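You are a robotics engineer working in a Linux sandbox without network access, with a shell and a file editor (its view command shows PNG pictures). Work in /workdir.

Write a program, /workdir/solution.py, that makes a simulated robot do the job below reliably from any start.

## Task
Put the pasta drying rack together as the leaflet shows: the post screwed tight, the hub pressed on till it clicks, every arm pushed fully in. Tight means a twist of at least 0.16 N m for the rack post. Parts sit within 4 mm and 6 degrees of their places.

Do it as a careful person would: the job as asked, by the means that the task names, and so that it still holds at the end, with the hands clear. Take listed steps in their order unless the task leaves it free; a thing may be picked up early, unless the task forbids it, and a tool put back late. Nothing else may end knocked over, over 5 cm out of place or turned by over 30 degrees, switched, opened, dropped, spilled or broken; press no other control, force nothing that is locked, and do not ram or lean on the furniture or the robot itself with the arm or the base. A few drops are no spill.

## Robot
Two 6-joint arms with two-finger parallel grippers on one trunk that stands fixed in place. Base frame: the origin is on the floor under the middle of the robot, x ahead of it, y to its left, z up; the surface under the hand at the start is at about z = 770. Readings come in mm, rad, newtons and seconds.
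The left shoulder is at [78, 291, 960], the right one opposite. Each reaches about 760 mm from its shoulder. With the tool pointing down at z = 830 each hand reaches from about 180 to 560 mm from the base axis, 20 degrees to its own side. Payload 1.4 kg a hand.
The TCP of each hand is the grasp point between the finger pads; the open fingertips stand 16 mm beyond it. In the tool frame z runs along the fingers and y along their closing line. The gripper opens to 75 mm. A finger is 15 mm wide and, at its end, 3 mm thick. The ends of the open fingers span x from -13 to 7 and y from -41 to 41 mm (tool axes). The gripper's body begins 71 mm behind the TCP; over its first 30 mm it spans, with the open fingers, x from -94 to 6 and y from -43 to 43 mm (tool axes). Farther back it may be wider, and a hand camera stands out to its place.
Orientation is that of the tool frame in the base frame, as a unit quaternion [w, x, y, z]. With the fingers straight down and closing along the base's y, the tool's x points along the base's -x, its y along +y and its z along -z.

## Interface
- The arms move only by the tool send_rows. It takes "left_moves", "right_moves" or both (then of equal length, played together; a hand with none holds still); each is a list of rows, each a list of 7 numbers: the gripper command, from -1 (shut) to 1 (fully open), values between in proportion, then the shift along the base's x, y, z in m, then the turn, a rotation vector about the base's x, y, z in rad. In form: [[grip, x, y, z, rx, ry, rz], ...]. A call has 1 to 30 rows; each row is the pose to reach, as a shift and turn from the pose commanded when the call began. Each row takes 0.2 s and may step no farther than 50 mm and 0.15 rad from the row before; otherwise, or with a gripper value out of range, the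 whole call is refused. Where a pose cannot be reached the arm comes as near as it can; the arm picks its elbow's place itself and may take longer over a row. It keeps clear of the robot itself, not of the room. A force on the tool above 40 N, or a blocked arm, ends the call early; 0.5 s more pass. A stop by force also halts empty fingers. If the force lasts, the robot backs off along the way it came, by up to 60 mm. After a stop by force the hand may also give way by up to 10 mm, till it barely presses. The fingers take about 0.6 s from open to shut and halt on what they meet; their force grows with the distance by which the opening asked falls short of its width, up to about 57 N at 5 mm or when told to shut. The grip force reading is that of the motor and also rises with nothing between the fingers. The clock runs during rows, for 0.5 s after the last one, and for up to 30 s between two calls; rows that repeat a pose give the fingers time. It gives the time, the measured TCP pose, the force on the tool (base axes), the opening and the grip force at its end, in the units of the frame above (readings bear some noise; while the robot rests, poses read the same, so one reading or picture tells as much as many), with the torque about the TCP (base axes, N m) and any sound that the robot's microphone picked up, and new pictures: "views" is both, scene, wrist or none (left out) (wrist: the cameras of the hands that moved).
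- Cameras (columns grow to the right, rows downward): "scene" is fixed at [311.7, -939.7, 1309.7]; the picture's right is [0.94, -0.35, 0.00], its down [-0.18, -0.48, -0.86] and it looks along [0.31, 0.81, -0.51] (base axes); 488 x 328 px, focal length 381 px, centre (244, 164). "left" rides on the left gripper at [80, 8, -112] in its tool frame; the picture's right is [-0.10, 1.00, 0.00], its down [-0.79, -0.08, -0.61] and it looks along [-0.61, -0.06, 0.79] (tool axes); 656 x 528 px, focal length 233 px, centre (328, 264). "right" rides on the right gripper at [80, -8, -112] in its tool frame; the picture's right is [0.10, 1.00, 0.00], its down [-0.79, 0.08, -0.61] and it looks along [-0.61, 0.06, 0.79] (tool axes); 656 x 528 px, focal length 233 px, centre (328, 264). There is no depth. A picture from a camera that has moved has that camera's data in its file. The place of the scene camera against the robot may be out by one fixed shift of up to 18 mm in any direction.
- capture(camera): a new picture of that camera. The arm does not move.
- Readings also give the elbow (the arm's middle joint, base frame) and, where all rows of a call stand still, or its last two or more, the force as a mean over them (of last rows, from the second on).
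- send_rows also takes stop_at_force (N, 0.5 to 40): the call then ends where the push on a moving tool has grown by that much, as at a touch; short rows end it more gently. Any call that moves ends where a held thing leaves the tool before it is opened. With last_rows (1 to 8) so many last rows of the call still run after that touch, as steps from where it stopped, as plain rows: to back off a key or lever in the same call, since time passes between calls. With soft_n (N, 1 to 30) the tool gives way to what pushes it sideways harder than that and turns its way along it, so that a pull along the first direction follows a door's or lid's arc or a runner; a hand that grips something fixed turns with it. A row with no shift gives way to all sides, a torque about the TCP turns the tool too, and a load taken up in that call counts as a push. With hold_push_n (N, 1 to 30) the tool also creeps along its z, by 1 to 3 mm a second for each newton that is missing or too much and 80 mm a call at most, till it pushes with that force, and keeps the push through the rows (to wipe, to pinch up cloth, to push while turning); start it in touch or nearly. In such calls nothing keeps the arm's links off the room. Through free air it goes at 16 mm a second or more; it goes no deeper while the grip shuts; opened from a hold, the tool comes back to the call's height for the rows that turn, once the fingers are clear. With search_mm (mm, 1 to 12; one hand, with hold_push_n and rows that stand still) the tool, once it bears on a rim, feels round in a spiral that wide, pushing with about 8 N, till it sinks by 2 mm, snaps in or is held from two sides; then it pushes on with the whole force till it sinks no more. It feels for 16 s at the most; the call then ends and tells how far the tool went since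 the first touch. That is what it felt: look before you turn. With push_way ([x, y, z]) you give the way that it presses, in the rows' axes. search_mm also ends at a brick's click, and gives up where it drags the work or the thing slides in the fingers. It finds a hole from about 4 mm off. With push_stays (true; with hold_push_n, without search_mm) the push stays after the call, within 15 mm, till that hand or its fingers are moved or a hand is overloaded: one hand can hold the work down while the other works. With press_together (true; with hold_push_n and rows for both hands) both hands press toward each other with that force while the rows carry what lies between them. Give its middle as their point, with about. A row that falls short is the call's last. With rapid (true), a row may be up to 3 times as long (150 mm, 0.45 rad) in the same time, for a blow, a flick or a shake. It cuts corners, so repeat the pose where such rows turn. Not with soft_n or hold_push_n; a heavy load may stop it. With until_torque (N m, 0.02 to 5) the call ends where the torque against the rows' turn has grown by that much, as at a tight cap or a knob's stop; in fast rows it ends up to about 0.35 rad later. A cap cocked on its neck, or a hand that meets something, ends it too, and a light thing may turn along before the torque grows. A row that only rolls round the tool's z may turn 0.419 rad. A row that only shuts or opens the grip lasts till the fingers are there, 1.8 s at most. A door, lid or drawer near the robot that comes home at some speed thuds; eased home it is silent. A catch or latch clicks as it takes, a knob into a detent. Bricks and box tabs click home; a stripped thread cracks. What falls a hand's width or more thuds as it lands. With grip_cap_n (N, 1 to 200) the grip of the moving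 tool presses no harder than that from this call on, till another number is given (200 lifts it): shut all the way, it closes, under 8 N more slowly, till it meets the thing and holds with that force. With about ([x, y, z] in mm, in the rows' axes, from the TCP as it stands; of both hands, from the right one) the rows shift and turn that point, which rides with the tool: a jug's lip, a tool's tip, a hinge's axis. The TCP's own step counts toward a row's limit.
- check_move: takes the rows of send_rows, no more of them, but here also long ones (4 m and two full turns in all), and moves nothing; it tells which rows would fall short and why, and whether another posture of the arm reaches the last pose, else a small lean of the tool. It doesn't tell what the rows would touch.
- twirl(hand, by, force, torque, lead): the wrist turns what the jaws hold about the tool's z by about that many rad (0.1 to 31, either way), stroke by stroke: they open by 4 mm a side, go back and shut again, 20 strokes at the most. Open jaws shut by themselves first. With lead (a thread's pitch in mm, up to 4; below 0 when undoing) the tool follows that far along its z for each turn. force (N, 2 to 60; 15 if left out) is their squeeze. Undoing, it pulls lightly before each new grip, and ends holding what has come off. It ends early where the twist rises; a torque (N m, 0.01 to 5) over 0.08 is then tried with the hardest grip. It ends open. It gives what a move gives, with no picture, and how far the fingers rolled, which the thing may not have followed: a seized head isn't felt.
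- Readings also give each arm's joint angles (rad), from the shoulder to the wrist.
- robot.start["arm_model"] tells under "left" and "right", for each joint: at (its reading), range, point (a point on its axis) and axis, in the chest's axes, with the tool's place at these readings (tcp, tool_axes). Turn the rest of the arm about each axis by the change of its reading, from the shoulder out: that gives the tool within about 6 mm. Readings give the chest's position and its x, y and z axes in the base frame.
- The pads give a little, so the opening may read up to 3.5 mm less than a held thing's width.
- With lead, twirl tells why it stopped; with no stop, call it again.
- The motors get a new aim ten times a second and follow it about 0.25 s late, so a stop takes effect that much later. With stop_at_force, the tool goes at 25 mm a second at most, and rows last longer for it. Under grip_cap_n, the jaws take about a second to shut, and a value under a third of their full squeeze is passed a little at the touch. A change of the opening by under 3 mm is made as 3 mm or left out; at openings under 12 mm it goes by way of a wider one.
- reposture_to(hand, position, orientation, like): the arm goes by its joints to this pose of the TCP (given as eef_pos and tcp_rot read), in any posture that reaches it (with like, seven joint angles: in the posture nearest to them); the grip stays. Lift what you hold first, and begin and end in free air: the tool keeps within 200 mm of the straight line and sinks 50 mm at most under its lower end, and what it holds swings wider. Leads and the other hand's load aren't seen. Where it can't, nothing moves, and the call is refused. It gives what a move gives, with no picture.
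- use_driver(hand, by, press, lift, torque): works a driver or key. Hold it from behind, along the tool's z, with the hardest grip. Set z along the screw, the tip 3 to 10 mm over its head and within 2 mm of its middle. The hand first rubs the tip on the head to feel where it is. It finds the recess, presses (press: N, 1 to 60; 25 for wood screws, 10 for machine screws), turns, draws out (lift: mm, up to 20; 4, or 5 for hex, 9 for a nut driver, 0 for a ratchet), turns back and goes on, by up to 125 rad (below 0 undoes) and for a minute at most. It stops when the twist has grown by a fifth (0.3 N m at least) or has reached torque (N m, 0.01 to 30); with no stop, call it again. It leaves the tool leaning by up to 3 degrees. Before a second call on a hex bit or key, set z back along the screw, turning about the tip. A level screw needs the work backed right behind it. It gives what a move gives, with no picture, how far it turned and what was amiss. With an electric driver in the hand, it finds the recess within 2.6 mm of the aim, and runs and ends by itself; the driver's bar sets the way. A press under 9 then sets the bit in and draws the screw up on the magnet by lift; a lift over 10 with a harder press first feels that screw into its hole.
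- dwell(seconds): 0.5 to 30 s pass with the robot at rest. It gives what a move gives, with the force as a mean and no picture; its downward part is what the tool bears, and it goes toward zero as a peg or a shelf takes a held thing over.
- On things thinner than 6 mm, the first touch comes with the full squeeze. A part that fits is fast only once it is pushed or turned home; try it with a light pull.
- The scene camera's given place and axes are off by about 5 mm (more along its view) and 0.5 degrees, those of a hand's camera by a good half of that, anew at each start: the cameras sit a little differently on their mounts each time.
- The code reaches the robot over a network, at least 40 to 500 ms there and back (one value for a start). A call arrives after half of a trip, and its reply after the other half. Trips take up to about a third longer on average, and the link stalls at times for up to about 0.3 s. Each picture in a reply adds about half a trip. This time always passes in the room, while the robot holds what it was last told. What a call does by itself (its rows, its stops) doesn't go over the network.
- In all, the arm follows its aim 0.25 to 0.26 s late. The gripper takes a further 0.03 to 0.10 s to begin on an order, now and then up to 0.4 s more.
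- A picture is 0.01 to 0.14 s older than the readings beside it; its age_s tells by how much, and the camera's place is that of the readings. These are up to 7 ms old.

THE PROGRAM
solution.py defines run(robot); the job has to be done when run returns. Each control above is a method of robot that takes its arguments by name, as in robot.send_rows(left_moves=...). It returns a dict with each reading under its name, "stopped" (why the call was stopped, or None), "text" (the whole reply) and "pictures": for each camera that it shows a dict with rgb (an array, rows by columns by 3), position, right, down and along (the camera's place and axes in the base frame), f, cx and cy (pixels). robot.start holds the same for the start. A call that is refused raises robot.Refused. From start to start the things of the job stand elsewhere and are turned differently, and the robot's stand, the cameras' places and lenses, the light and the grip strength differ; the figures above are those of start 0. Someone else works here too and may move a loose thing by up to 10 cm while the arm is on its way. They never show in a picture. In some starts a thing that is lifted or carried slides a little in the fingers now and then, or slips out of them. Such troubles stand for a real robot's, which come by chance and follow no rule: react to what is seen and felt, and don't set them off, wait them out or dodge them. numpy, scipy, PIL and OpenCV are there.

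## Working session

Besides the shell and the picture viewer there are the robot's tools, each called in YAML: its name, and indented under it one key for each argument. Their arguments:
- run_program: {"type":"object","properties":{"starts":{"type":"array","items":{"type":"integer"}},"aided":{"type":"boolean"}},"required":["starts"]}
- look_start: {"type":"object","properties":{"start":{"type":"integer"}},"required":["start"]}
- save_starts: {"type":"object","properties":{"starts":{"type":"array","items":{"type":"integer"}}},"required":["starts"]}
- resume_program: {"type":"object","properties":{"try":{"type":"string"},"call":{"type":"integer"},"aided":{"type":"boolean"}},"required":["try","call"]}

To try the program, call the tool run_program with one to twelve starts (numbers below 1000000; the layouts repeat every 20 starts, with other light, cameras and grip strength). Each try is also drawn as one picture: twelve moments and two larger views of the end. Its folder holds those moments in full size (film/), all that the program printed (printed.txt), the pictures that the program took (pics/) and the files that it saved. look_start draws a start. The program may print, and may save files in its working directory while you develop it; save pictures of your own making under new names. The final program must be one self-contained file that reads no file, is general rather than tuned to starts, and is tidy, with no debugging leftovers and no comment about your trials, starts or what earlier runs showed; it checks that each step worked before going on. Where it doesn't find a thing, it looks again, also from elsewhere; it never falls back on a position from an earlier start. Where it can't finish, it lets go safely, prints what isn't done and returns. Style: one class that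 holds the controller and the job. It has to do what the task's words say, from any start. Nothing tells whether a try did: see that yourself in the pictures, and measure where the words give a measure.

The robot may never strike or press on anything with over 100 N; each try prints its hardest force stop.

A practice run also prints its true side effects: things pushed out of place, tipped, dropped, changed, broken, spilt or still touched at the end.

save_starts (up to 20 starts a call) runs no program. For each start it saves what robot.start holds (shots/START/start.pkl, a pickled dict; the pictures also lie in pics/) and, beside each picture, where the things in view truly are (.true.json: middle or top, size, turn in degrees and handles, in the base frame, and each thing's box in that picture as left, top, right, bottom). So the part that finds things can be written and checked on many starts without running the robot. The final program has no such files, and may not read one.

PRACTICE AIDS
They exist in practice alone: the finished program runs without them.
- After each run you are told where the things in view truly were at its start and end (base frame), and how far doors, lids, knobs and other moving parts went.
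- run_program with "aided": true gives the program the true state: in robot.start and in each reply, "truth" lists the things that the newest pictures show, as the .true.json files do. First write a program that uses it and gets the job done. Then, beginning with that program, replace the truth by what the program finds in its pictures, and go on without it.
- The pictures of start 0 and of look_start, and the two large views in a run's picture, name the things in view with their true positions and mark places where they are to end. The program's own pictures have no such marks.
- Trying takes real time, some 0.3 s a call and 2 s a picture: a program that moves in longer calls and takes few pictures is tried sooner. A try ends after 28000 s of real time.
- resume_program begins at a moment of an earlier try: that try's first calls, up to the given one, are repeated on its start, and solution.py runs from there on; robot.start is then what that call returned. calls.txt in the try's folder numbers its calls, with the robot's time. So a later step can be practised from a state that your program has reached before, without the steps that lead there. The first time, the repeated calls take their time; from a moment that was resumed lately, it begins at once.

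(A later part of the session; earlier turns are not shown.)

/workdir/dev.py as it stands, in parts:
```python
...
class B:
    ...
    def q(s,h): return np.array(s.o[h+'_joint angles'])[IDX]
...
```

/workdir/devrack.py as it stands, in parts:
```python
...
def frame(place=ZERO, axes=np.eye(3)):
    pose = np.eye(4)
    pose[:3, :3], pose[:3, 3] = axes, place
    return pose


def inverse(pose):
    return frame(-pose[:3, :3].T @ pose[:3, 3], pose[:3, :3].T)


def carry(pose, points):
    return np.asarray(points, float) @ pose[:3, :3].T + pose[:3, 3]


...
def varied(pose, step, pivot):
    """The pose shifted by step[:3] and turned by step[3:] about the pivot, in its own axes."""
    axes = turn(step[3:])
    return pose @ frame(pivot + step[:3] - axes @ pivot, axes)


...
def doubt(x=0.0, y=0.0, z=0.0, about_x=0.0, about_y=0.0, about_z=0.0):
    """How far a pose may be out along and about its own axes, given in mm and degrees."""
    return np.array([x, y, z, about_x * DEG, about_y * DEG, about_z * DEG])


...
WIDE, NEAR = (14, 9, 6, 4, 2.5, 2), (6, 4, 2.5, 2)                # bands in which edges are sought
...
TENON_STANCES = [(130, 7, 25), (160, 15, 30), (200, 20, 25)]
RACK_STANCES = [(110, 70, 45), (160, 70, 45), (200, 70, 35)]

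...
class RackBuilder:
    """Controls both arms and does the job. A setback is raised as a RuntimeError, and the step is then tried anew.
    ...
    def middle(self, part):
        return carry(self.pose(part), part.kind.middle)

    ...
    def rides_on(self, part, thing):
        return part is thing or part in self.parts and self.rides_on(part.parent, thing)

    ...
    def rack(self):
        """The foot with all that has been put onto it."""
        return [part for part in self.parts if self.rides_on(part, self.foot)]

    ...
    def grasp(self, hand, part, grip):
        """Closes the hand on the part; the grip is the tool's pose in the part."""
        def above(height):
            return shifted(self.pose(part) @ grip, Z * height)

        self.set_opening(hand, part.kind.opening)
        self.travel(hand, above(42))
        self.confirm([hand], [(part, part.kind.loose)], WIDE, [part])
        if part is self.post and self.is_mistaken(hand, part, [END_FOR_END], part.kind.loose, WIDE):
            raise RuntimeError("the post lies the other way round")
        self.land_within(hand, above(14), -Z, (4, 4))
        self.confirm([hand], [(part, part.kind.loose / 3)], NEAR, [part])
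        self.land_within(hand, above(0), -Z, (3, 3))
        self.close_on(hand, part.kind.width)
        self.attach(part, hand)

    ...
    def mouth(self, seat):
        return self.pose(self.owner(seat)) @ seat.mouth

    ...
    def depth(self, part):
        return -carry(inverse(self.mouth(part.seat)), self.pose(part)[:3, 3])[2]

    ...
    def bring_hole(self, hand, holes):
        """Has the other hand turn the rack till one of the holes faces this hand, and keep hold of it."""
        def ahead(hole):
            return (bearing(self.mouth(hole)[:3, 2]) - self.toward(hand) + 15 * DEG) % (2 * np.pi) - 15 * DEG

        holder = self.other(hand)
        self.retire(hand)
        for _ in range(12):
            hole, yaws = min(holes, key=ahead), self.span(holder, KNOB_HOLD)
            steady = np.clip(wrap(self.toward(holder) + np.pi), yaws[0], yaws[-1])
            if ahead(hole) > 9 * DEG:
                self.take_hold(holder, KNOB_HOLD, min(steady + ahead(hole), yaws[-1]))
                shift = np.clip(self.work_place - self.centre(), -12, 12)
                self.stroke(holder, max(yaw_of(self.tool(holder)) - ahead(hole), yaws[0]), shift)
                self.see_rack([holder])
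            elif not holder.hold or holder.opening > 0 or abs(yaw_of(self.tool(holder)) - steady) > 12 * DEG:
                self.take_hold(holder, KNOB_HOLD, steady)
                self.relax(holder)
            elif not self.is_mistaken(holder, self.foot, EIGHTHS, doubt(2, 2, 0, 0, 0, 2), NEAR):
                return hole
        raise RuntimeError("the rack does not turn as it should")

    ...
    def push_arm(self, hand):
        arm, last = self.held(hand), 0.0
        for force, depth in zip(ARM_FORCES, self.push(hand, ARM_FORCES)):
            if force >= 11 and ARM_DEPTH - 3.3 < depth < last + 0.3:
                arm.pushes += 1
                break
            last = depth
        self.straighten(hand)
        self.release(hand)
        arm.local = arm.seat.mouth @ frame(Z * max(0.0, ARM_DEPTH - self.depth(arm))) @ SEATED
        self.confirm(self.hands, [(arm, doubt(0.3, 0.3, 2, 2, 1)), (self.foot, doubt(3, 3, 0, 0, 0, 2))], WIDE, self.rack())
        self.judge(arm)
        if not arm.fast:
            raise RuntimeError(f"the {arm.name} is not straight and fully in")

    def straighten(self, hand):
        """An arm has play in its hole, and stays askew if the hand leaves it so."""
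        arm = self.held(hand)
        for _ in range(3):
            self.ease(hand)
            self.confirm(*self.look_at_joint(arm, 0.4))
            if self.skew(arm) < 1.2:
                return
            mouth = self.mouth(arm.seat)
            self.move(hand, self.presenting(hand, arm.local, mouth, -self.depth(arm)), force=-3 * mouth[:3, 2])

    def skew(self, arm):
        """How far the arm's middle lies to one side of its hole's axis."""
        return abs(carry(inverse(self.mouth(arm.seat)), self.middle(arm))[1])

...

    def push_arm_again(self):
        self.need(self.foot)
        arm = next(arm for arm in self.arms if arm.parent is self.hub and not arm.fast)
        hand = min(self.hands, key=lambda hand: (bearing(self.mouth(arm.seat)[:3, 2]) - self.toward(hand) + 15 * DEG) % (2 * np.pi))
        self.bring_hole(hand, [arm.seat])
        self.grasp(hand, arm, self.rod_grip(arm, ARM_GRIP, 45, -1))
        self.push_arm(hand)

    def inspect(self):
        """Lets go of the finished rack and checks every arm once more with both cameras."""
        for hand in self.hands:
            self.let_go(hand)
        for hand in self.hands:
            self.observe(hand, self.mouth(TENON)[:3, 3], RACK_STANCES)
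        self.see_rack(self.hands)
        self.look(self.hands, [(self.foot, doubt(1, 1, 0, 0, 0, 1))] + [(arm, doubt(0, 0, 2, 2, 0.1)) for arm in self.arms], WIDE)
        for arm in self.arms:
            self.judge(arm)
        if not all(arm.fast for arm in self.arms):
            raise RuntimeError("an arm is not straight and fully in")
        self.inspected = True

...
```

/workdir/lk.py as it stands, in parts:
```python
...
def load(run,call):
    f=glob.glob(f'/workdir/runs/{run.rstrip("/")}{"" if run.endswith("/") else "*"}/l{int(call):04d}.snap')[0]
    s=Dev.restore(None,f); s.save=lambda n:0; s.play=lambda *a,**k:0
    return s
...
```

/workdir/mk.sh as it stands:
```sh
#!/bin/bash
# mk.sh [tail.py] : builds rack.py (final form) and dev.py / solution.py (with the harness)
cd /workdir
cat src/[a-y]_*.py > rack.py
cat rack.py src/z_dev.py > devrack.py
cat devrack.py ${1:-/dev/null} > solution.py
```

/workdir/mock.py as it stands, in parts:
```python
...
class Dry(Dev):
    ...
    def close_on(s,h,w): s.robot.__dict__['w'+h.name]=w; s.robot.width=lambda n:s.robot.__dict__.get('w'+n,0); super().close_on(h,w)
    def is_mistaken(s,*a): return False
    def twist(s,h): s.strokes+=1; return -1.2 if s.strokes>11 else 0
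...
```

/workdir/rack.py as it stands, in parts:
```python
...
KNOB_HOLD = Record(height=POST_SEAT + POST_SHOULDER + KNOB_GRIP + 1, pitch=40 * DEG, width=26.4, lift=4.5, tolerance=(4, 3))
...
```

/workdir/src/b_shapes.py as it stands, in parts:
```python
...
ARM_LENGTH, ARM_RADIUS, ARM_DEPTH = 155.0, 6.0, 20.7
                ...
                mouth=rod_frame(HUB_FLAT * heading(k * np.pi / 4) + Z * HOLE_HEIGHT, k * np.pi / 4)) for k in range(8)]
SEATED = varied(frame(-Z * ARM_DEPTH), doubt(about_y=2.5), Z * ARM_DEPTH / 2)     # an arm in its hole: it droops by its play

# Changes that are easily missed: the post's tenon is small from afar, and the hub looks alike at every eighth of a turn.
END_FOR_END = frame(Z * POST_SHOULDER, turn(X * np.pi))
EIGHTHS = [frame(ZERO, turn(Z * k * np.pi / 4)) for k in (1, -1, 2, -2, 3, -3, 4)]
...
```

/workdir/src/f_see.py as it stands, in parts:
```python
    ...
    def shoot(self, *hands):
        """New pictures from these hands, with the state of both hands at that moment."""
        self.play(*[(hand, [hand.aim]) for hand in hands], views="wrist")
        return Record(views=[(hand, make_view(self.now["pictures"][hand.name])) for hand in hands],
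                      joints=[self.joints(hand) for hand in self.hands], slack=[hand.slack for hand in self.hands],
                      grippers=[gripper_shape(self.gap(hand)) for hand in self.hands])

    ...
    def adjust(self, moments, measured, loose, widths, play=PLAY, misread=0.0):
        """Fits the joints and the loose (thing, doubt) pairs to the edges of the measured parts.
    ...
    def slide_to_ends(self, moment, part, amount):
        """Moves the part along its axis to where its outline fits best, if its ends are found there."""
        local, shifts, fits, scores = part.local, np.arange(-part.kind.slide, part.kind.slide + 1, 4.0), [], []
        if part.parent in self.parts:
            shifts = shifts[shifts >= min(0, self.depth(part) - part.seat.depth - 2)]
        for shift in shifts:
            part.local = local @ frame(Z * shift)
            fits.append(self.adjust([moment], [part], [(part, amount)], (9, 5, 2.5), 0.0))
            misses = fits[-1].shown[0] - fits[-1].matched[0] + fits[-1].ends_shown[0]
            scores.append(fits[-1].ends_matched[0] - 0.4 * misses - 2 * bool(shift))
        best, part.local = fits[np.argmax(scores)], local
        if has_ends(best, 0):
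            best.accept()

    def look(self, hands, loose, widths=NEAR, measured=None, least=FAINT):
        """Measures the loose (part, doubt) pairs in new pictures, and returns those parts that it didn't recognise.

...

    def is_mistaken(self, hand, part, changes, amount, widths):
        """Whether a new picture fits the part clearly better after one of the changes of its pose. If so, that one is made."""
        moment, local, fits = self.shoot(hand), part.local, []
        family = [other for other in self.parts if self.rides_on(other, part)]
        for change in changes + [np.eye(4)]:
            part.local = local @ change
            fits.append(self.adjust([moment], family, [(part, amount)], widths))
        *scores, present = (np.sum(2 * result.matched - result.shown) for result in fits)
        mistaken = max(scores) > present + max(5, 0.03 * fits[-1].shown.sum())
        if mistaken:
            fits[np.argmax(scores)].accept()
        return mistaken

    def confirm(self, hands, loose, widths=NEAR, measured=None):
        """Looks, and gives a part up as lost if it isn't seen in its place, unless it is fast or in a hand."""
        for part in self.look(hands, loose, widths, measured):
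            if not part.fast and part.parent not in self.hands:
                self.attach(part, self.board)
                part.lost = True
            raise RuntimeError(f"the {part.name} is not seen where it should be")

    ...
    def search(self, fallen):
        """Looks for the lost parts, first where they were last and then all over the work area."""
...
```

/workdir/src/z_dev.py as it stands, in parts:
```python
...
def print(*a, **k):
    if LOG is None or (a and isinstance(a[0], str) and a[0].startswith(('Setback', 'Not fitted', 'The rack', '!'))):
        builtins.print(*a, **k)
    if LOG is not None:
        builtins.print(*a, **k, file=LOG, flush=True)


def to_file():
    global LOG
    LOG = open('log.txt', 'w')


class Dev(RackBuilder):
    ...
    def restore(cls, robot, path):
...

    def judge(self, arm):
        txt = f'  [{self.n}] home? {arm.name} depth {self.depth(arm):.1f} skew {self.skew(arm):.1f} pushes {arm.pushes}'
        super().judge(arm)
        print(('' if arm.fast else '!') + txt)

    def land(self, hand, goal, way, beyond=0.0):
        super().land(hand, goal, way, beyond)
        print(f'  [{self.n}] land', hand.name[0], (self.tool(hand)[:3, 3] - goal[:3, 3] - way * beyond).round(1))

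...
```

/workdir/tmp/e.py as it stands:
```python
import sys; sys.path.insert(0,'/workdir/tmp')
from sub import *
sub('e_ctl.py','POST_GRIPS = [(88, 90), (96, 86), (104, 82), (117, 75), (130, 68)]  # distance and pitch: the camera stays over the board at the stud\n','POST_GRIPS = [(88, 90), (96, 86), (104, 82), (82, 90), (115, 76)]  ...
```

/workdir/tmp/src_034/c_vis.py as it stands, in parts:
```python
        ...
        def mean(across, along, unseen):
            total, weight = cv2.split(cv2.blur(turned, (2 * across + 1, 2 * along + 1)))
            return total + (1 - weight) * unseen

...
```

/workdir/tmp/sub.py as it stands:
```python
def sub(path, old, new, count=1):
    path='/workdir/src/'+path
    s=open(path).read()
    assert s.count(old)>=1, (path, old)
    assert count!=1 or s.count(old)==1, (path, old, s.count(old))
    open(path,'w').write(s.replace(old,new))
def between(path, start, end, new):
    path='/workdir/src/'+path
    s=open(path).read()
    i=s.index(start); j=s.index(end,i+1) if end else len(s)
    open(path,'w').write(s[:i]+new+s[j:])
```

```bash
cd /workdir && python3 - <<'E'
import sys; sys.path.insert(0,'/workdir/tmp')
from sub import *
between('f_see.py','    def is_mistaken(','    def confirm(','''    def rethink(self, moment, part, changes, amount, widths=NEAR):
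        """Fits the part as it is and after each change of its pose, takes the best fit, and tells whether that needed a change."""
        local, measured, fits = part.local, self.rack() if part in self.rack() else [part], []
        family = np.array([self.rides_on(other, part) for other in measured])
        for change in [np.eye(4)] + changes:
            part.local = local @ change
            fits.append(self.adjust([moment], measured, [(part, amount)], widths))
        scores = np.array([family @ (2 * result.matched - result.shown) for result in fits])
        scores[0] += max(5, 0.03 * family @ fits[0].shown)
        self.adopt(moment, fits[scores.argmax()])
        return scores.argmax() > 0

    def adopt(self, moment, result):
        result.accept()
        for hand, _ in moment.views:
            hand.slack = moment.slack[hand.index]

''')
sub('f_see.py','''            best.accept()
            for hand in hands:
                hand.slack = moment.slack[hand.index]
''','''            self.adopt(moment, best)
''')
sub('g_job.py','self.is_mistaken(hand, part, [END_FOR_END], part.kind.loose, WIDE)','self.rethink(self.shoot(hand), part, [END_FOR_END], part.kind.loose, WIDE)')
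sub('g_job.py','self.is_mistaken(holder, self.foot, EIGHTHS, doubt(2, 2, 0, 0, 0, 2), NEAR)','self.rethink(self.shoot(holder), self.foot, EIGHTHS, doubt(2, 2, 0, 0, 0, 2))')
sub('b_shapes.py','''SEATED = varied(frame(-Z * ARM_DEPTH), doubt(about_y=2.5), Z * ARM_DEPTH / 2)     # an arm in its hole: it droops by its play
''','''
# An arm has play in its hole: it droops by that, and may stay askew.
DROOP, *SKEWS = (varied(np.eye(4), doubt(0, 0, 0, *angles), Z * ARM_DEPTH / 2) for angles in ((0, 2.5), (-3, 0), (3, 0)))
''')
between('g_job.py','''        arm.local = arm.seat.mouth @ frame(Z * max(0.0''','''    def straighten(''','''        self.assume_straight(arm, min(self.depth(arm), ARM_DEPTH))
        self.confirm(self.hands, [(arm, doubt(0.3, 0.3, 2, 2, 1)), (self.foot, doubt(3, 3, 0, 0, 0, 2))], WIDE, self.rack())
        self.examine([arm])

    def assume_straight(self, arm, depth):
        arm.local = arm.seat.mouth @ frame(-Z * depth) @ DROOP

''')
sub('g_job.py','''        """An arm has play in its hole, and stays askew if the hand leaves it so."""
''','''        """Swings the held arm in its hole till it points straight out."""
''')
between('g_job.py','''    def judge(''','''    def push_arm_again(''','''    def examine(self, arms):
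        """Checks with both cameras that the arms are straight and fully in.

        A picture may be a few mm out, so each push that has met the end of the hole earns some leeway.
        """
        moment = self.shoot(*self.hands)
        for arm in arms:
            self.assume_straight(arm, self.depth(arm))
            self.rethink(moment, arm, SKEWS, doubt(0, 0, 2, 1, 0.5))
            arm.fast = self.depth(arm) > ARM_DEPTH - 1 - 1.5 * arm.pushes and self.skew(arm) < 1.7 + 0.5 * arm.pushes
            if arm.fast:
                self.assume_straight(arm, ARM_DEPTH)
        if not all(arm.fast for arm in arms):
            raise RuntimeError("an arm is not straight and fully in")

''')
between('g_job.py','''        self.look(self.hands, [(self.foot, doubt(1, 1, 0, 0, 0, 1))]''','''        self.inspected = True''','''        self.examine(self.arms)
''')
sub('e_ctl.py','RACK_STANCES = [(110, 70, 45),','RACK_STANCES = [(90, 110, 55), (110, 100, 48), (110, 70, 45),')
between('z_dev.py','''    def is_mistaken(''','''    def land(''','''    def rethink(self, moment, part, *a):
        del self.fits[:]
        out = super().rethink(moment, part, *a)
        if part in self.arms:
            k = self.rack().index(part)
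            print(f'  [{self.n}] home? {part.name} depth {self.depth(part):.1f} skew {self.skew(part):.1f} pushes {part.pushes}', [round(float(r.matched[k] / max(r.shown[k], 1)), 2) for r, _ in self.fits])
        else:
            print(('!' if out else '') + f'  [{self.n}] mistaken {part.name} {out}', [round(float(np.sum(2 * r.matched - r.shown))) for r, _ in self.fits])
        return out

''')
E
sed -i 's/def is_mistaken(s,\*a): return False/def rethink(s,*a): return False/' mock.py
./mk.sh tmp/t_full.py; python3 mock.py | grep -v "^  \[" | tail -3
cat > tmp/insp.py <<'E'
import sys,glob; sys.path.insert(0,'/workdir')
from lk import *
import devrack
def ex(s,arms):
    out=[]
    def rt(m,arm,*a):
        RackBuilder.rethink(s,m,arm,*a); q=carry(inverse(s.mouth(arm.seat)),s.middle(arm)); out.append(f'{arm.name[-1]}:{q[1]:.1f},{s.depth(arm):.1f}')
    s.rethink=rt
    try: s.examine(arms)
    except RuntimeError: out.append('BAD')
    return out
for run in sorted(glob.glob(f'runs/{sys.argv[1]}*'))[int(sys.argv[2])::2]:
    if not glob.glob(run+'/c*inspect.snap'): continue
    n=int(sorted(glob.glob(run+'/l*.snap'))[-1][-9:-5])
    s=load(run[5:]+'/',n)
    for a in s.arms: s.assume_straight(a,ARM_DEPTH)
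    RackBuilder.look(s,s.hands,[(s.foot, doubt(4, 4, 0, 0, 0, 5))],WIDE,s.rack())
    print(run[9:],' '.join(ex(s,s.arms)))
    out=[]
    for f in sorted(glob.glob(run+'/l*.snap')):
        s=load(run[5:]+'/',int(f[-9:-5])); hands,loose,W,m=s.spec; arm=loose[0][0]
        if arm in s.arms and arm.parent is s.hub and len(hands)==2:
            for a in s.arms:
                if a.fast: s.assume_straight(a,ARM_DEPTH)
            s.assume_straight(arm,min(s.depth(arm),ARM_DEPTH))
            un=RackBuilder.look(s,s.hands, [(arm, doubt(0.3, 0.3, 2, 2, 1)), (s.foot, doubt(3, 3, 0, 0, 0, 2))], WIDE, s.rack())
            out+=ex(s,[arm])+['LOST']*bool(un)
    print('       ',' '.join(out),flush=True)
E
export OMP_NUM_THREADS=1; python3 tmp/insp.py 037 0 > tmp/o1.txt & python3 tmp/insp.py 037 1 > tmp/o2.txt; wait; cat tmp/o1.txt tmp/o2.txt
```

```text
== inspect call 520 t 1018.6 rack [489 -52 779]
The rack is put together.
sim 1036.8000000000031 pics 180 calls 528 cpu 17.312664031982422
start41 1:-1.0,20.9 2:0.2,21.6 3:-1.7,21.0 4:-0.3,21.2 5:-0.1,21.4 6:-0.1,21.2 7:0.8,20.4 8:0.6,20.2
        4:0.2,20.8 1:-0.5,21.0 6:-0.4,20.6 3:-0.1,20.9 2:0.7,21.0 5:0.8,20.5 7:1.1,20.9 8:0.8,20.6
start43 1:-4.7,20.8 2:-0.3,20.9 3:-0.4,21.0 4:-0.2,20.9 5:0.3,21.0 6:-0.1,20.7 7:0.1,19.7 8:0.6,20.6 BAD
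        2:-0.3,20.5 3:-0.3,20.7 4:-0.4,20.6 1:-0.3,21.2 5:0.6,20.6 6:1.0,20.6 7:0.1,20.0 8:0.9,20.0
start45 1:-0.1,20.8 2:-0.1,21.2 3:0.1,20.9 4:-0.8,21.0 5:-0.8,21.0 6:-0.0,20.5 7:0.7,20.7 8:0.6,20.1
        5:-0.3,20.2 2:0.3,21.2 1:0.3,20.4 4:0.3,21.1 3:1.1,20.0 6:0.5,20.4 7:0.9,19.5 8:0.9,20.3
start47 1:-0.6,20.9 2:-1.3,20.7 3:0.9,20.6 4:0.6,21.2 5:0.7,21.0 6:2.4,22.4 7:-0.2,19.9 8:-0.2,19.4 BAD
        4:-0.3,20.4 2:-0.3,20.7 1:0.4,20.3 3:0.2,21.1 5:1.2,19.5 6:1.5,19.4 8:-0.3,20.3 7:0.4,20.5
start51 1:-0.3,20.7 2:-0.8,21.2 3:-0.3,22.3 4:-0.4,20.7 5:-1.6,20.2 6:0.5,21.6 7:0.8,20.1 8:0.3,20.9
        4:-0.5,20.6 1:-0.4,20.2 3:-0.1,20.7 2:-0.1,20.4 6:1.2,20.9 5:1.0,20.7 7:0.8,20.7 8:0.0,20.9
start42 1:-0.1,20.7 2:-0.4,20.8 3:-0.4,21.2 4:0.3,21.1 5:-0.4,21.0 6:-0.1,20.8 7:0.6,20.3 8:0.4,20.5
        5:-0.1,20.5 2:-0.0,20.7 1:-0.0,19.8 3:-0.1,20.5 4:1.0,20.1 6:0.7,20.1 7:0.7,20.2 8:0.5,20.1
start44 1:1.0,20.8 2:-0.8,20.5 3:0.2,21.2 4:0.4,21.0 5:-0.6,21.2 6:-0.4,21.3 7:-0.3,20.3 8:0.3,20.3
        5:-0.4,20.7 2:-0.3,20.4 1:0.3,20.1 4:0.1,20.8 3:1.2,20.0 6:0.4,18.8 7:0.1,20.3 8:0.3,20.3
start46 1:-1.6,20.3 2:0.0,20.7 3:0.3,21.0 4:0.1,20.9 5:0.0,21.2 6:0.3,20.2 7:0.2,20.3 8:-4.1,20.6 BAD
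        4:-0.4,20.4 2:0.0,20.8 1:-0.3,20.4 5:0.0,20.5 3:1.0,20.1 6:0.7,20.7 7:1.1,19.8 8:-4.0,21.3 BAD
start48 1:-0.2,20.9 2:-0.5,20.8 3:-0.5,21.3 4:-0.1,21.1 5:0.5,21.2 6:-1.9,19.6 7:0.4,20.1 8:0.4,20.2
        4:-0.6,20.2 2:-0.1,20.4 1:-0.1,20.7 3:-0.1,20.3 5:1.4,20.2 6:0.5,20.2 7:0.7,19.3 8:0.8,19.8
start50 1:0.1,20.9 2:-0.2,20.9 3:-0.7,21.3 4:-1.2,21.3 5:1.1,21.6 6:0.4,21.7 7:0.7,20.7 8:0.7,19.7
        5:-0.3,20.4 3:-0.1,20.6 1:-0.1,20.8 4:-0.4,20.6 6:1.0,20.7 2:0.6,19.4 7:0.9,20.4 8:0.7,19.2
start52 1:-0.2,20.7 2:-0.5,21.0 3:-0.4,20.6 4:0.2,20.9 5:-2.5,21.0 6:0.0,20.9 7:0.5,20.4 8:0.5,20.2 BAD
        4:0.0,20.6 2:0.1,21.0 1:-0.1,20.8 3:0.2,21.0 5:-1.9,20.5 6:1.0,19.9 7:0.8,20.1 8:0.9,21.3
```

```bash
cd /workdir && cat > tmp/sl.py <<'E'
import sys,re,numpy as np
for f in sys.argv[1:]:
    L=open(f).read().split('\n'); o=[]
    for a,b in zip(L,L[1:]):
        m=re.search(r'stroke (.) (-?\d+)->(-?\d+) got (-?\d+)',a); n=re.search(r'x(\d+) +foot:\S+ \S+ \[(\S+) (\S+) \S+ \S+ \S+ (\S+)\]',b)
        if m and n and int(m[2])-int(m[4])>40: o.append((float(n[4]),np.hypot(float(n[2]),float(n[3]))))
    o=np.array(o); print(f,len(o),'slips',np.sort(o[:,0]).round().astype(int).tolist()[::max(1,len(o)//30)],'mean shift',o[:,1].mean().round(1),'left tool',sum('left the tool' in l and l.startswith('Setback') for l in L))
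E
python3 tmp/sl.py runs/041_start46/printed.txt
cat > tmp/t_r.py <<'E'
MOST_SETBACKS = 3
KNOB_HOLD.lift = 7.5
def run(robot):
    to_file()
    s = Dev.restore(robot, SNAP)
    for a in s.arms:
        if a.fast: s.assume_straight(a, ARM_DEPTH)
    s.run()
E
(echo "SNAP='/workdir/runs/037_start46/c0629_inspect.snap'"; cat tmp/t_r.py) > tmp/t_r2.py; ./mk.sh tmp/t_r2.py
```

```text
runs/041_start46/printed.txt 112 slips [-39, 0, 0, 0, 1, 1, 1, 1, 1, 1, 2, 2, 2, 3, 3, 3, 3, 4, 4, 4, 4, 4, 4, 4, 4, 5, 5, 5, 5, 6, 8, 9, 10, 11, 14, 15, 18, 21] mean shift 3.6 left tool 3
```

resume_program:
  try: "037_start46"
  call: 629

```text
start 46: the program ran to its end; ended at 1447 s after 51 calls; force stops 0; side effects: none; picture: runs/042_start46/film.png
truly, at the start (base frame, mm): rack arm middle [520.0, 109.0, 793.0], turned -90.0 degrees; rack arm middle [520.0, -391.0, 793.0], turned -90.0 degrees; rack arm middle [520.0, 154.0, 793.0], turned -90.0 degrees; rack arm middle [520.0, -436.0, 793.0], turned -90.0 degrees; rack arm middle [520.0, 199.0, 793.0], turned -90.0 degrees; rack arm middle [520.0, -481.0, 793.0], turned -90.0 degrees; rack arm middle [520.0, 244.0, 793.0], turned -90.0 degrees; rack arm middle [520.0, -526.0, 793.0], turned -90.0 degrees; rack post middle [553.0, -327.0, 801.0], turned -90.0 degrees; rack hub middle [510.0, 32.0, 806.0], turned -90.0 degrees; tea towel middle [514.0, 450.0, 771.0], its own corners [[719.0, 292.0, 771.0], [721.0, 593.0, 771.0], [318.0, 602.0, 771.0], [316.0, 300.0, 771.0]], 100% lying open
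truly, at the end (base frame, mm): rack arm middle [462.0, -153.0, 1010.0], turned -9.0 degrees; rack arm middle [533.0, -137.0, 1010.0], turned 37.0 degrees; rack arm middle [574.0, -75.0, 1010.0], turned 82.0 degrees; rack arm middle [557.0, -3.0, 1010.0], turned 127.0 degrees; rack arm middle [495.0, 36.0, 1010.0], turned 171.0 degrees; rack arm middle [423.0, 20.0, 1010.0], turned -144.0 degrees; rack arm middle [384.0, -42.0, 1010.0], turned -99.0 degrees; rack arm middle [399.0, -113.0, 1010.0], turned -55.0 degrees; rack post middle [478.0, -59.0, 907.0], turned -97.0 degrees; rack hub middle [478.0, -59.0, 1027.0], turned 124.0 degrees; tea towel middle [514.0, 450.0, 771.0], its own corners [[719.0, 292.0, 771.0], [721.0, 593.0, 771.0], [318.0, 602.0, 771.0], [316.0, 300.0, 771.0]], 100% lying open; green work board middle [570.0, -139.0, 783.0], turned -90.0 degrees; pasta rack foot middle [478.0, -59.0, 796.0], turned -121.0 degrees
Setback: an arm is not straight and fully in.
The rack is put together.
```

```bash
cd /workdir && cut -c1-200 runs/042*/log.txt
```

```text
== inspect call 629 t 1336.2 rack [480.14 -60.66 779.64]
  [634] look lr x1  foot:0.31 e54/117 [2.5 -0.7 0 0 0 -0.3] slack [0.3, 0.4] 
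  [635] home? arm 1 depth 20.3 skew 0.1 pushes 1 [0.91, 0.87, 0.86]
  [635] home? arm 2 depth 20.7 skew 0.2 pushes 1 [0.93, 0.93, 0.89]
  [635] home? arm 3 depth 20.8 skew 0.1 pushes 1 [0.93, 0.91, 0.91]
  [635] home? arm 4 depth 20.9 skew 0.2 pushes 1 [0.91, 0.91, 0.91]
  [635] home? arm 5 depth 21.0 skew 0.0 pushes 1 [0.99, 0.99, 0.99]
  [635] home? arm 6 depth 20.4 skew 0.0 pushes 1 [0.87, 0.89, 0.81]
  [635] home? arm 7 depth 20.4 skew 0.2 pushes 1 [0.94, 0.93, 0.93]
  [635] home? arm 8 depth 21.0 skew 4.1 pushes 1 [0.93, 0.22, 0.93]
    ['inspect:1670', 'examine:1653'] call 635
Setback: an arm is not straight and fully in.
== push_arm_again call 639 t 1361.7 rack [481.81 -62.68 779.64]
  [642] look l x1  foot:0.05 e0/23 [-1.4 1.7 0 0 0 0.3] slack [0.2] 
  [645] look l x1  foot:0.13 e0/8 [-0.4 0.7 0 0 0 0] slack [0.2] 
  [646] land l [0.6 2.2 -4.4]
  [647] land l [-0.4 -1.2 1.5]
  [650] mistaken foot False [325, 124, 155, 178, 104, 146, 141, 43]
  [653] look r x25  arm 8:0.80 e7/9 [-0.6 -0.2 1 -0.1 -0.3 0] AT [-0.7 0.3 -19.9] tilt [2.3 -3.5] slack [0.0] 
  [654] land r [0.2 1.8 -7.7]
  [655] land r [-1.2 -0.9 0.9]
  [656] look r x1  arm 8:0.03 e2/10 [0 -0.4 -0.2 0 0 0] AT [-0.7 -0.1 -20.2] tilt [2.3 -3.5] slack [0.3] 
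  [657] land r [-0.2 -0.1 -0.6]
  [662] push 10:19.8 10:19.9 10:20.0 11:19.9
  [664] look lr x47  arm 8:0.29 e7/11 [-0.6 -0.1 0.8 0.2 0.2 0] AT [-0.2 0.1 -20.9] tilt [0.7 -1] foot:0.17 e6/98 [0.6 -0.4 0 0 0 0] slack [0.3, 0.4] 
  [667] look lr x47  arm 8:0.26 e7/12 [-0.1 0 0.2 0 0 0] AT [0.5 0 -20.8] tilt [-0.2 -0.7] foot:0.21 e8/101 [-0.1 0.6 0 0 0 0.1] slack [0.3, 0.4] 
  [671] look lr x25  arm 8:0.01 e2/11 [0.2 -0.5 -0.9 0.4 0.1 0] AT [-0.5 0 -21.6] tilt [2.6 -0.4] foot:0.14 e27/119 [-0.4 -0.5 0 0 0 -0.2] slack [0.2, 0.4] 
  [672] home? arm 8 depth 21.8 skew 0.5 pushes 2 [0.94, 0.68, 0.95]
== inspect call 672 t 1423.1 rack [482.01 -60.21 779.64]
  [677] look lr x1  foot:0.37 e67/121 [1.2 -1.4 0 0 0 -0.2] slack [0.3, 0.5] 
  [678] home? arm 1 depth 20.2 skew 0.1 pushes 1 [0.87, 0.86, 0.88]
  [678] home? arm 2 depth 20.8 skew 0.3 pushes 1 [0.97, 0.97, 0.91]
  [678] home? arm 3 depth 20.7 skew 0.2 pushes 1 [0.93, 0.93, 0.87]
  [678] home? arm 4 depth 20.8 skew 0.5 pushes 1 [0.91, 0.91, 0.91]
  [678] home? arm 5 depth 21.1 skew 0.4 pushes 1 [0.98, 0.98, 0.98]
  [678] home? arm 6 depth 20.5 skew 0.1 pushes 1 [0.92, 0.91, 0.78]
  [678] home? arm 7 depth 20.2 skew 0.2 pushes 1 [0.95, 0.95, 0.94]
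  [678] home? arm 8 depth 20.4 skew 0.7 pushes 2 [0.94, 0.95, 0.95]
The rack is put together.
```

```bash
cd /workdir && ls && wc -l src/* && cat mk.sh && cat tmp/t_full.py
```

```text
__pycache__
an1.py
an2.py
ctl.py
dbg.py
dev.py
devrack.py
exp.py
geo.py
kin.py
lk.py
mk.sh
mock.py
parts.py
pics
rack.py
runs
sf.py
sf2.py
sf3.py
sf4.py
sf5.py
sf6.py
sf7.py
shots
solution.py
src
start0
sv.py
svd.py
t1.py
t2.py
t3.py
t4.py
t5.py
tmp
vis.py
z.py
  120 src/a_geo.py
  167 src/b_shapes.py
  217 src/c_vis.py
   57 src/d_arm.py
  328 src/e_ctl.py
  252 src/f_see.py
  618 src/g_job.py
    4 src/h_run.py
  160 src/z_dev.py
 1923 total
#!/bin/bash
# mk.sh [tail.py] : builds rack.py (final form) and dev.py / solution.py (with the harness)
cd /workdir
cat src/[a-y]_*.py > rack.py
cat rack.py src/z_dev.py > devrack.py
cat devrack.py ${1:-/dev/null} > solution.py

MOST_SETBACKS = 8

def run(robot):
    to_file()
    Dev(robot).run()
```

```bash
cd /workdir && cat src/a_geo.py src/b_shapes.py
```

```text
"""Puts the pasta drying rack together: the post, the hub, then the arms as two crosses.

Lengths are in mm and angles in rad. A pose is a 4 x 4 matrix, a step is a shift followed by a rotation vector.
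"""
from itertools import combinations, islice, product
from types import SimpleNamespace as Record

import cv2
import numpy as np
from scipy.optimize import lsq_linear
from scipy.sparse.csgraph import shortest_path
from scipy.spatial import ConvexHull
from scipy.spatial.distance import cdist
from scipy.spatial.transform import Rotation

X, Y, Z = np.eye(3)
ZERO = np.zeros(3)
DEG = np.pi / 180


# ---------------------------------------------------------------- geometry

def length(vector):
    return float(np.linalg.norm(vector))


def unit(vectors):
    return vectors / np.linalg.norm(vectors, axis=-1, keepdims=True)


def turn(vector):
    return cv2.Rodrigues(np.asarray(vector, float))[0]


def turn_of(matrix):
    return Rotation.from_matrix(matrix).as_rotvec()


def frame(place=ZERO, axes=np.eye(3)):
    pose = np.eye(4)
    pose[:3, :3], pose[:3, 3] = axes, place
    return pose


def inverse(pose):
    return frame(-pose[:3, :3].T @ pose[:3, 3], pose[:3, :3].T)


def carry(pose, points):
    return np.asarray(points, float) @ pose[:3, :3].T + pose[:3, 3]


def shifted(pose, shift):
    return frame(pose[:3, 3] + shift, pose[:3, :3])


def nudged(pose, step):
    """The pose shifted by step[:3] and turned by step[3:] about its own origin, in the outer axes."""
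    return frame(pose[:3, 3] + step[:3], turn(step[3:]) @ pose[:3, :3])


def varied(pose, step, pivot):
    """The pose shifted by step[:3] and turned by step[3:] about the pivot, in its own axes."""
    axes = turn(step[3:])
    return pose @ frame(pivot + step[:3] - axes @ pivot, axes)


def step_between(start, end):
    return np.r_[end[:3, 3] - start[:3, 3], turn_of(end[:3, :3] @ start[:3, :3].T)]


def doubt(x=0.0, y=0.0, z=0.0, about_x=0.0, about_y=0.0, about_z=0.0):
    """How far a pose may be out along and about its own axes, given in mm and degrees."""
    return np.array([x, y, z, about_x * DEG, about_y * DEG, about_z * DEG])


def heading(angle):
    return np.array([np.cos(angle), np.sin(angle), 0.0])


def bearing(vector):
    return np.arctan2(vector[1], vector[0])


def level_distance(a, b):
    return length(a[:2] - b[:2])


def wrap(angle, period=2 * np.pi):
    return (angle + period / 2) % period - period / 2


def rod_frame(place, yaw):
    """A frame with its z level along the yaw and its x downward."""
    return frame(place, np.column_stack([-Z, np.cross(Z, heading(yaw)), heading(yaw)]))


def tool_frame(place, yaw, pitch):
    """The tool heading along the yaw and pitched below the level, with its camera underneath."""
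    return frame(place, turn(Z * yaw) @ turn(Y * (pitch + np.pi / 2)))


def yaw_of(tool):
    return bearing(np.cross(tool[:3, 1], Z))


def pose_from(position, quaternion):
    return frame(position, Rotation.from_quat(np.roll(quaternion, -1)).as_matrix())


def turn_onto(start, end):
    """The least turn that takes one direction to another."""
    axis = np.cross(start, end)
    return turn(axis * np.arctan2(length(axis), start @ end) / max(length(axis), 1e-9))


def axes_from(*axes):
    return Rotation.from_matrix(np.column_stack(axes)).as_matrix()


# ---------------------------------------------------------------- shapes

def ring(radius, height, count=16, phase=0.0):
    angle = phase + 2 * np.pi * np.arange(count) / count
    return np.column_stack([radius * np.cos(angle), radius * np.sin(angle), np.full(count, float(height))])


def box(x, y, z):
    return np.array([[a, b, c] for a in x for b in y for c in z], float)


def solid(points):
    """The points' convex hull: its faces as rows (normal, offset), and a ball around it."""
    middle = points.mean(axis=0)
    return Record(faces=np.unique(ConvexHull(points).equations.round(6), axis=0), middle=middle,
                  radius=np.linalg.norm(points - middle, axis=1).max() + 2)


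def line_edge(start, end, spacing=3.0):
    """Rows (point, step to the next point) along a straight edge."""
    count = max(2, int(length(end - start) / spacing))
    share = (np.arange(count)[:, None] + 0.5) / count
    return np.hstack([start + share * (end - start), np.tile((end - start) / count, (count, 1))])


def round_edge(radius, height, pose=np.eye(4), spacing=3.0):
    count = max(16, int(2 * np.pi * radius / spacing))
    points = ring(radius, height, count)
    return np.hstack([carry(pose, points), np.cross(Z * 2 * np.pi / count, points) @ pose[:3, :3].T])


def turned_shape(*pieces):
    """A shape turned about its z axis. Each convex piece is a list of (radius, z) from its bottom up."""
    rims = []
    for piece in pieces:
        slopes = np.vstack([[1, 0], np.diff(piece, axis=0), [-1, 0]])
        rims += [Record(radius=radius, z=z, slopes=slopes[k:k + 2], edge=round_edge(radius, z, spacing=min(3.0, radius / 3)))
                 for k, (radius, z) in enumerate(piece)]
    return Record(rims=rims, edges=[], solids=[solid(np.vstack([ring(r, z, 32) for r, z in piece])) for piece in pieces])


def hub_shape(knob, flat, bottom, top, hole):
    shape = turned_shape(knob)
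    low, high = (ring(flat / np.cos(np.pi / 8), z, 8, np.pi / 8) for z in (bottom, top))
    shape.solids.append(solid(np.vstack([low, high])))
    for k in range(8):
        shape.edges += [line_edge(low[k - 1], low[k]), line_edge(high[k - 1], high[k]), line_edge(low[k], high[k]),
                        round_edge(hole, flat, rod_frame(Z * (bottom + top) / 2, k * np.pi / 4), 2.0)]
    return shape


def finger_outline(*lines):
    return Record(rims=[], solids=[], edges=[line_edge(np.multiply(a, [1, side, 1]), np.multiply(b, [1, side, 1]), 1.5)
                                             for line in lines for a, b in zip(line, line[1:]) for side in (-1, 1)])


def gripper_shape(gap):
    """The fingers and the body of a gripper, in the tool frame."""
    tip = [[7, 0, 16], [-9, 0, 14], [7, 2, 16], [-9, 2, 14]]
    knee = [[8, 0, -16], [-28, 0, -16], [8, 6, -16], [-28, 4, -16]]
    root = [[10, 0, -55], [-56, 0, -55], [10, 20, -55], [-56, 10, -55], [8, 0, -72], [8, 23, -72], [-94, 0, -72], [-94, 23, -72]]
    fingers = [(np.array(points, float) + Y * gap / 2) * [1, side, 1] for points in (tip + knee, knee + root) for side in (-1, 1)]
    barrel = np.vstack([ring(33, z, 12) for z in (-90, -200)]) - X * 44
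    return Record(solids=[solid(points) for points in fingers + [box((-94, 8), (-45, 45), (-60, -100)), barrel]])


def fingertips(gap):
    return box((-9, 7), (-gap / 2 - 2, gap / 2 + 2), [16])


def edges_seen_from(shape, eye):
    """The shape's fixed edges, and its outline as seen from the eye."""
    edges = list(shape.edges)
    away = np.hypot(eye[0], eye[1])
    for rim in shape.rims:
        outward = rim.edge[:, :2] @ eye[:2] / rim.radius - rim.radius
        below, above = (outward * dz - (eye[2] - rim.z) * dr > 0 for dr, dz in rim.slopes)
        edges.append(rim.edge[below != above])
        widening, rise = rim.slopes[1]
        if widening == 0 and away > rim.radius * 1.05:
            for side in (-1, 1):
                start = rim.radius * heading(bearing(eye) + side * np.arccos(rim.radius / away)) + Z * rim.z
                edges.append(line_edge(start, start + Z * rise, min(3.0, rise / 12)))
    return np.vstack(edges)


def beads(radius, points):
    """Balls as rows (x, y, z, radius). They stand in for a body where only its clearance matters."""
    return np.column_stack([points, np.full(len(points), float(radius))])


def rod_beads(radius, top):
    return beads(radius, np.linspace(radius, top - radius, 15)[:, None] * Z)


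def hand_beads(gap):
    """The fingers, the gripper's body, the wrist and the camera on its strut."""
    finger = np.array([[-1, 1, 9, 7], [-3, 2, -5, 9], [-18, 2, -15, 9], [-2, 4, -22, 9], [-10, 8, -42, 17], [-38, 5, -45, 15]])
    return np.vstack([(finger + [0, gap / 2, 0, 0]) * [1, side, 1, 1] for side in (-1, 1)]
                     + [beads(24, box((-72, -43, -14), (-24, 0, 24), [-80])), beads(36, box([-44], [0], (-120, -160, -200))),
                        beads(50, [[-35, 0, -240]]), beads(22, box([80], (-8, 8), [-120])), beads(12, box((20, 48), [0], [-124]))])


def carry_beads(pose, balls):
    return np.column_stack([carry(pose, balls[:, :3]), balls[:, 3]])


def gaps_between(balls, others):
    return cdist(balls[:, :3], others[:, :3]) - balls[:, 3:] - others[:, 3]


OPEN_FINGERS = finger_outline([[6.8, 38.9, 14.5], [8.1, 43.5, -16.0], [9.9, 57.6, -54.4]],
                              [[5.0, 37.5, 14.4], [-7.9, 37.4, 13.0], [-40.0, 37.7, -33.8]])

# The parts. Each has its z along its axis and its origin at the end that goes onto or into another part.
ARM_LENGTH, ARM_RADIUS, ARM_DEPTH = 155.0, 6.0, 20.7
POST_RADIUS, POST_SHOULDER, POST_TOP = 14.0, 199.8, 214.0
FOOT_RADIUS, FOOT_HEIGHT, POST_SEAT, STUD_TOP, THREAD_START = 85.0, 19.0, 19.5, 34.0, 10.0
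HUB_FLAT, HOLE_HEIGHT, KNOB_RADIUS, KNOB_GRIP = 40.0, 13.65, 13.2, 47.0

# A seat is the mouth of a joint, in the part that offers it, with its z outward and the depth of the finished joint.
STUD = Record(name="stud", mouth=frame(Z * STUD_TOP), depth=STUD_TOP - POST_SEAT)
TENON = Record(name="tenon", mouth=frame(Z * POST_TOP), depth=POST_TOP - POST_SHOULDER)
HOLES = [Record(name=f"hole {k + 1}", cross=k % 2, depth=ARM_DEPTH,
                mouth=rod_frame(HUB_FLAT * heading(k * np.pi / 4) + Z * HOLE_HEIGHT, k * np.pi / 4)) for k in range(8)]

# An arm has play in its hole: it droops by that, and may stay askew.
DROOP, *SKEWS = (varied(np.eye(4), doubt(0, 0, 0, *angles), Z * ARM_DEPTH / 2) for angles in ((0, 2.5), (-3, 0), (3, 0)))

# Changes that are easily missed: the post's tenon is small from afar, and the hub looks alike at every eighth of a turn.
END_FOR_END = frame(Z * POST_SHOULDER, turn(X * np.pi))
EIGHTHS = [frame(ZERO, turn(Z * k * np.pi / 4)) for k in (1, -1, 2, -2, 3, -3, 4)]

# From above, a part shows at about its height over the board as a patch of its stuff, with half sizes between inner
# and outer. It is tried there at each of its yaws, and is sure when so great a share of its outline fits.
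# Loose, fallen and slip tell how it may shift on the board, in a fall and in the fingers; slide how far along its axis.
# It is started into its seat with the entry forces, and the fingers seem to go deeper by its spring, in mm per N.
KINDS = {
    "foot": Record(shape=turned_shape([(84, 1), (FOOT_RADIUS, 2.2), (FOOT_RADIUS, 15.4), (81.7, FOOT_HEIGHT)],
                                      [(3.3, 17), (3.3, 33), (2.3, STUD_TOP)]),
                   beads=beads(10, np.vstack([ring(75, 9, 32), ring(40, 9), Z * 24])), middle=Z * 10, lies=False,
                   stuff="marble", height=12.0, inner=(54, 54), outer=(102, 102), yaws=[0], sure=0.62,
                   loose=doubt(6, 6), fallen=doubt()),
    "post": Record(shape=turned_shape([(13, 0), (POST_RADIUS, 1), (POST_RADIUS, 198.5), (12.8, POST_SHOULDER)],
                                      [(8, 198), (8, 213), (7, POST_TOP)]),
                   beads=rod_beads(POST_RADIUS, POST_TOP), middle=Z * 104, lies=True, period=2 * np.pi,
                   stuff="wood", height=19.0, inner=(90, 9), outer=(126, 30), yaws=[0, 180], sure=0.78,
                   loose=doubt(2, 6, 6, 3, 1), fallen=doubt(6, 0, 0, 0, 3), slip=doubt(2, 1, 4, 1.5, 4), slide=120,
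                   width=27.0, opening=60.0, weight=0.9, entry=(3, 5, 7, 9, 11, 13), spring=0.7),
    "hub": Record(shape=hub_shape([(KNOB_RADIUS, 24), (KNOB_RADIUS, 50), (11, 53.7)], 40.1, 0.6, 26.7, 6.6),
                  beads=beads(14, np.vstack([ring(29, 13.5, 8), Z * 40])), middle=Z * 20, lies=False, period=np.pi / 4,
                  stuff="wood", height=16.0, inner=(27, 27), outer=(60, 60), yaws=[0, 15, 30], sure=0.78,
                  loose=doubt(6, 6, 0.5, 0, 0, 6), fallen=doubt(0, 0, 6, 6, 6), slip=doubt(2, 2, 2, 4, 4, 4), slide=16,
                  width=26.4, opening=60.0, weight=1.1, entry=(1.5, 3, 5, 8, 10), spring=0.3),
    "arm": Record(shape=turned_shape([(4.3, 0), (ARM_RADIUS, 1.8), (ARM_RADIUS, 153.2), (4.3, ARM_LENGTH)]),
                  beads=rod_beads(ARM_RADIUS, ARM_LENGTH), middle=Z * ARM_LENGTH / 2, lies=True, period=np.pi,
                  stuff="wood", height=11.0, inner=(69, 3), outer=(90, 15), yaws=[0], sure=0.78,
                  loose=doubt(2, 4, 6, 3, 1), fallen=doubt(6, 0, 0, 0, 3), slip=doubt(2, 1, 4, 1.5, 4), slide=88,
                  width=11.0, opening=38.0, weight=0.1, entry=(3, 6, 8.5, 10, 12), spring=0.22),
}


def lying(kind, place, yaw, height):
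    """The pose of a part that lies over the place; a rod's axis is so high above it."""
    return rod_frame(place + Z * height, yaw) @ frame(-kind.middle) if kind.lies else frame(place, turn(Z * yaw))
```

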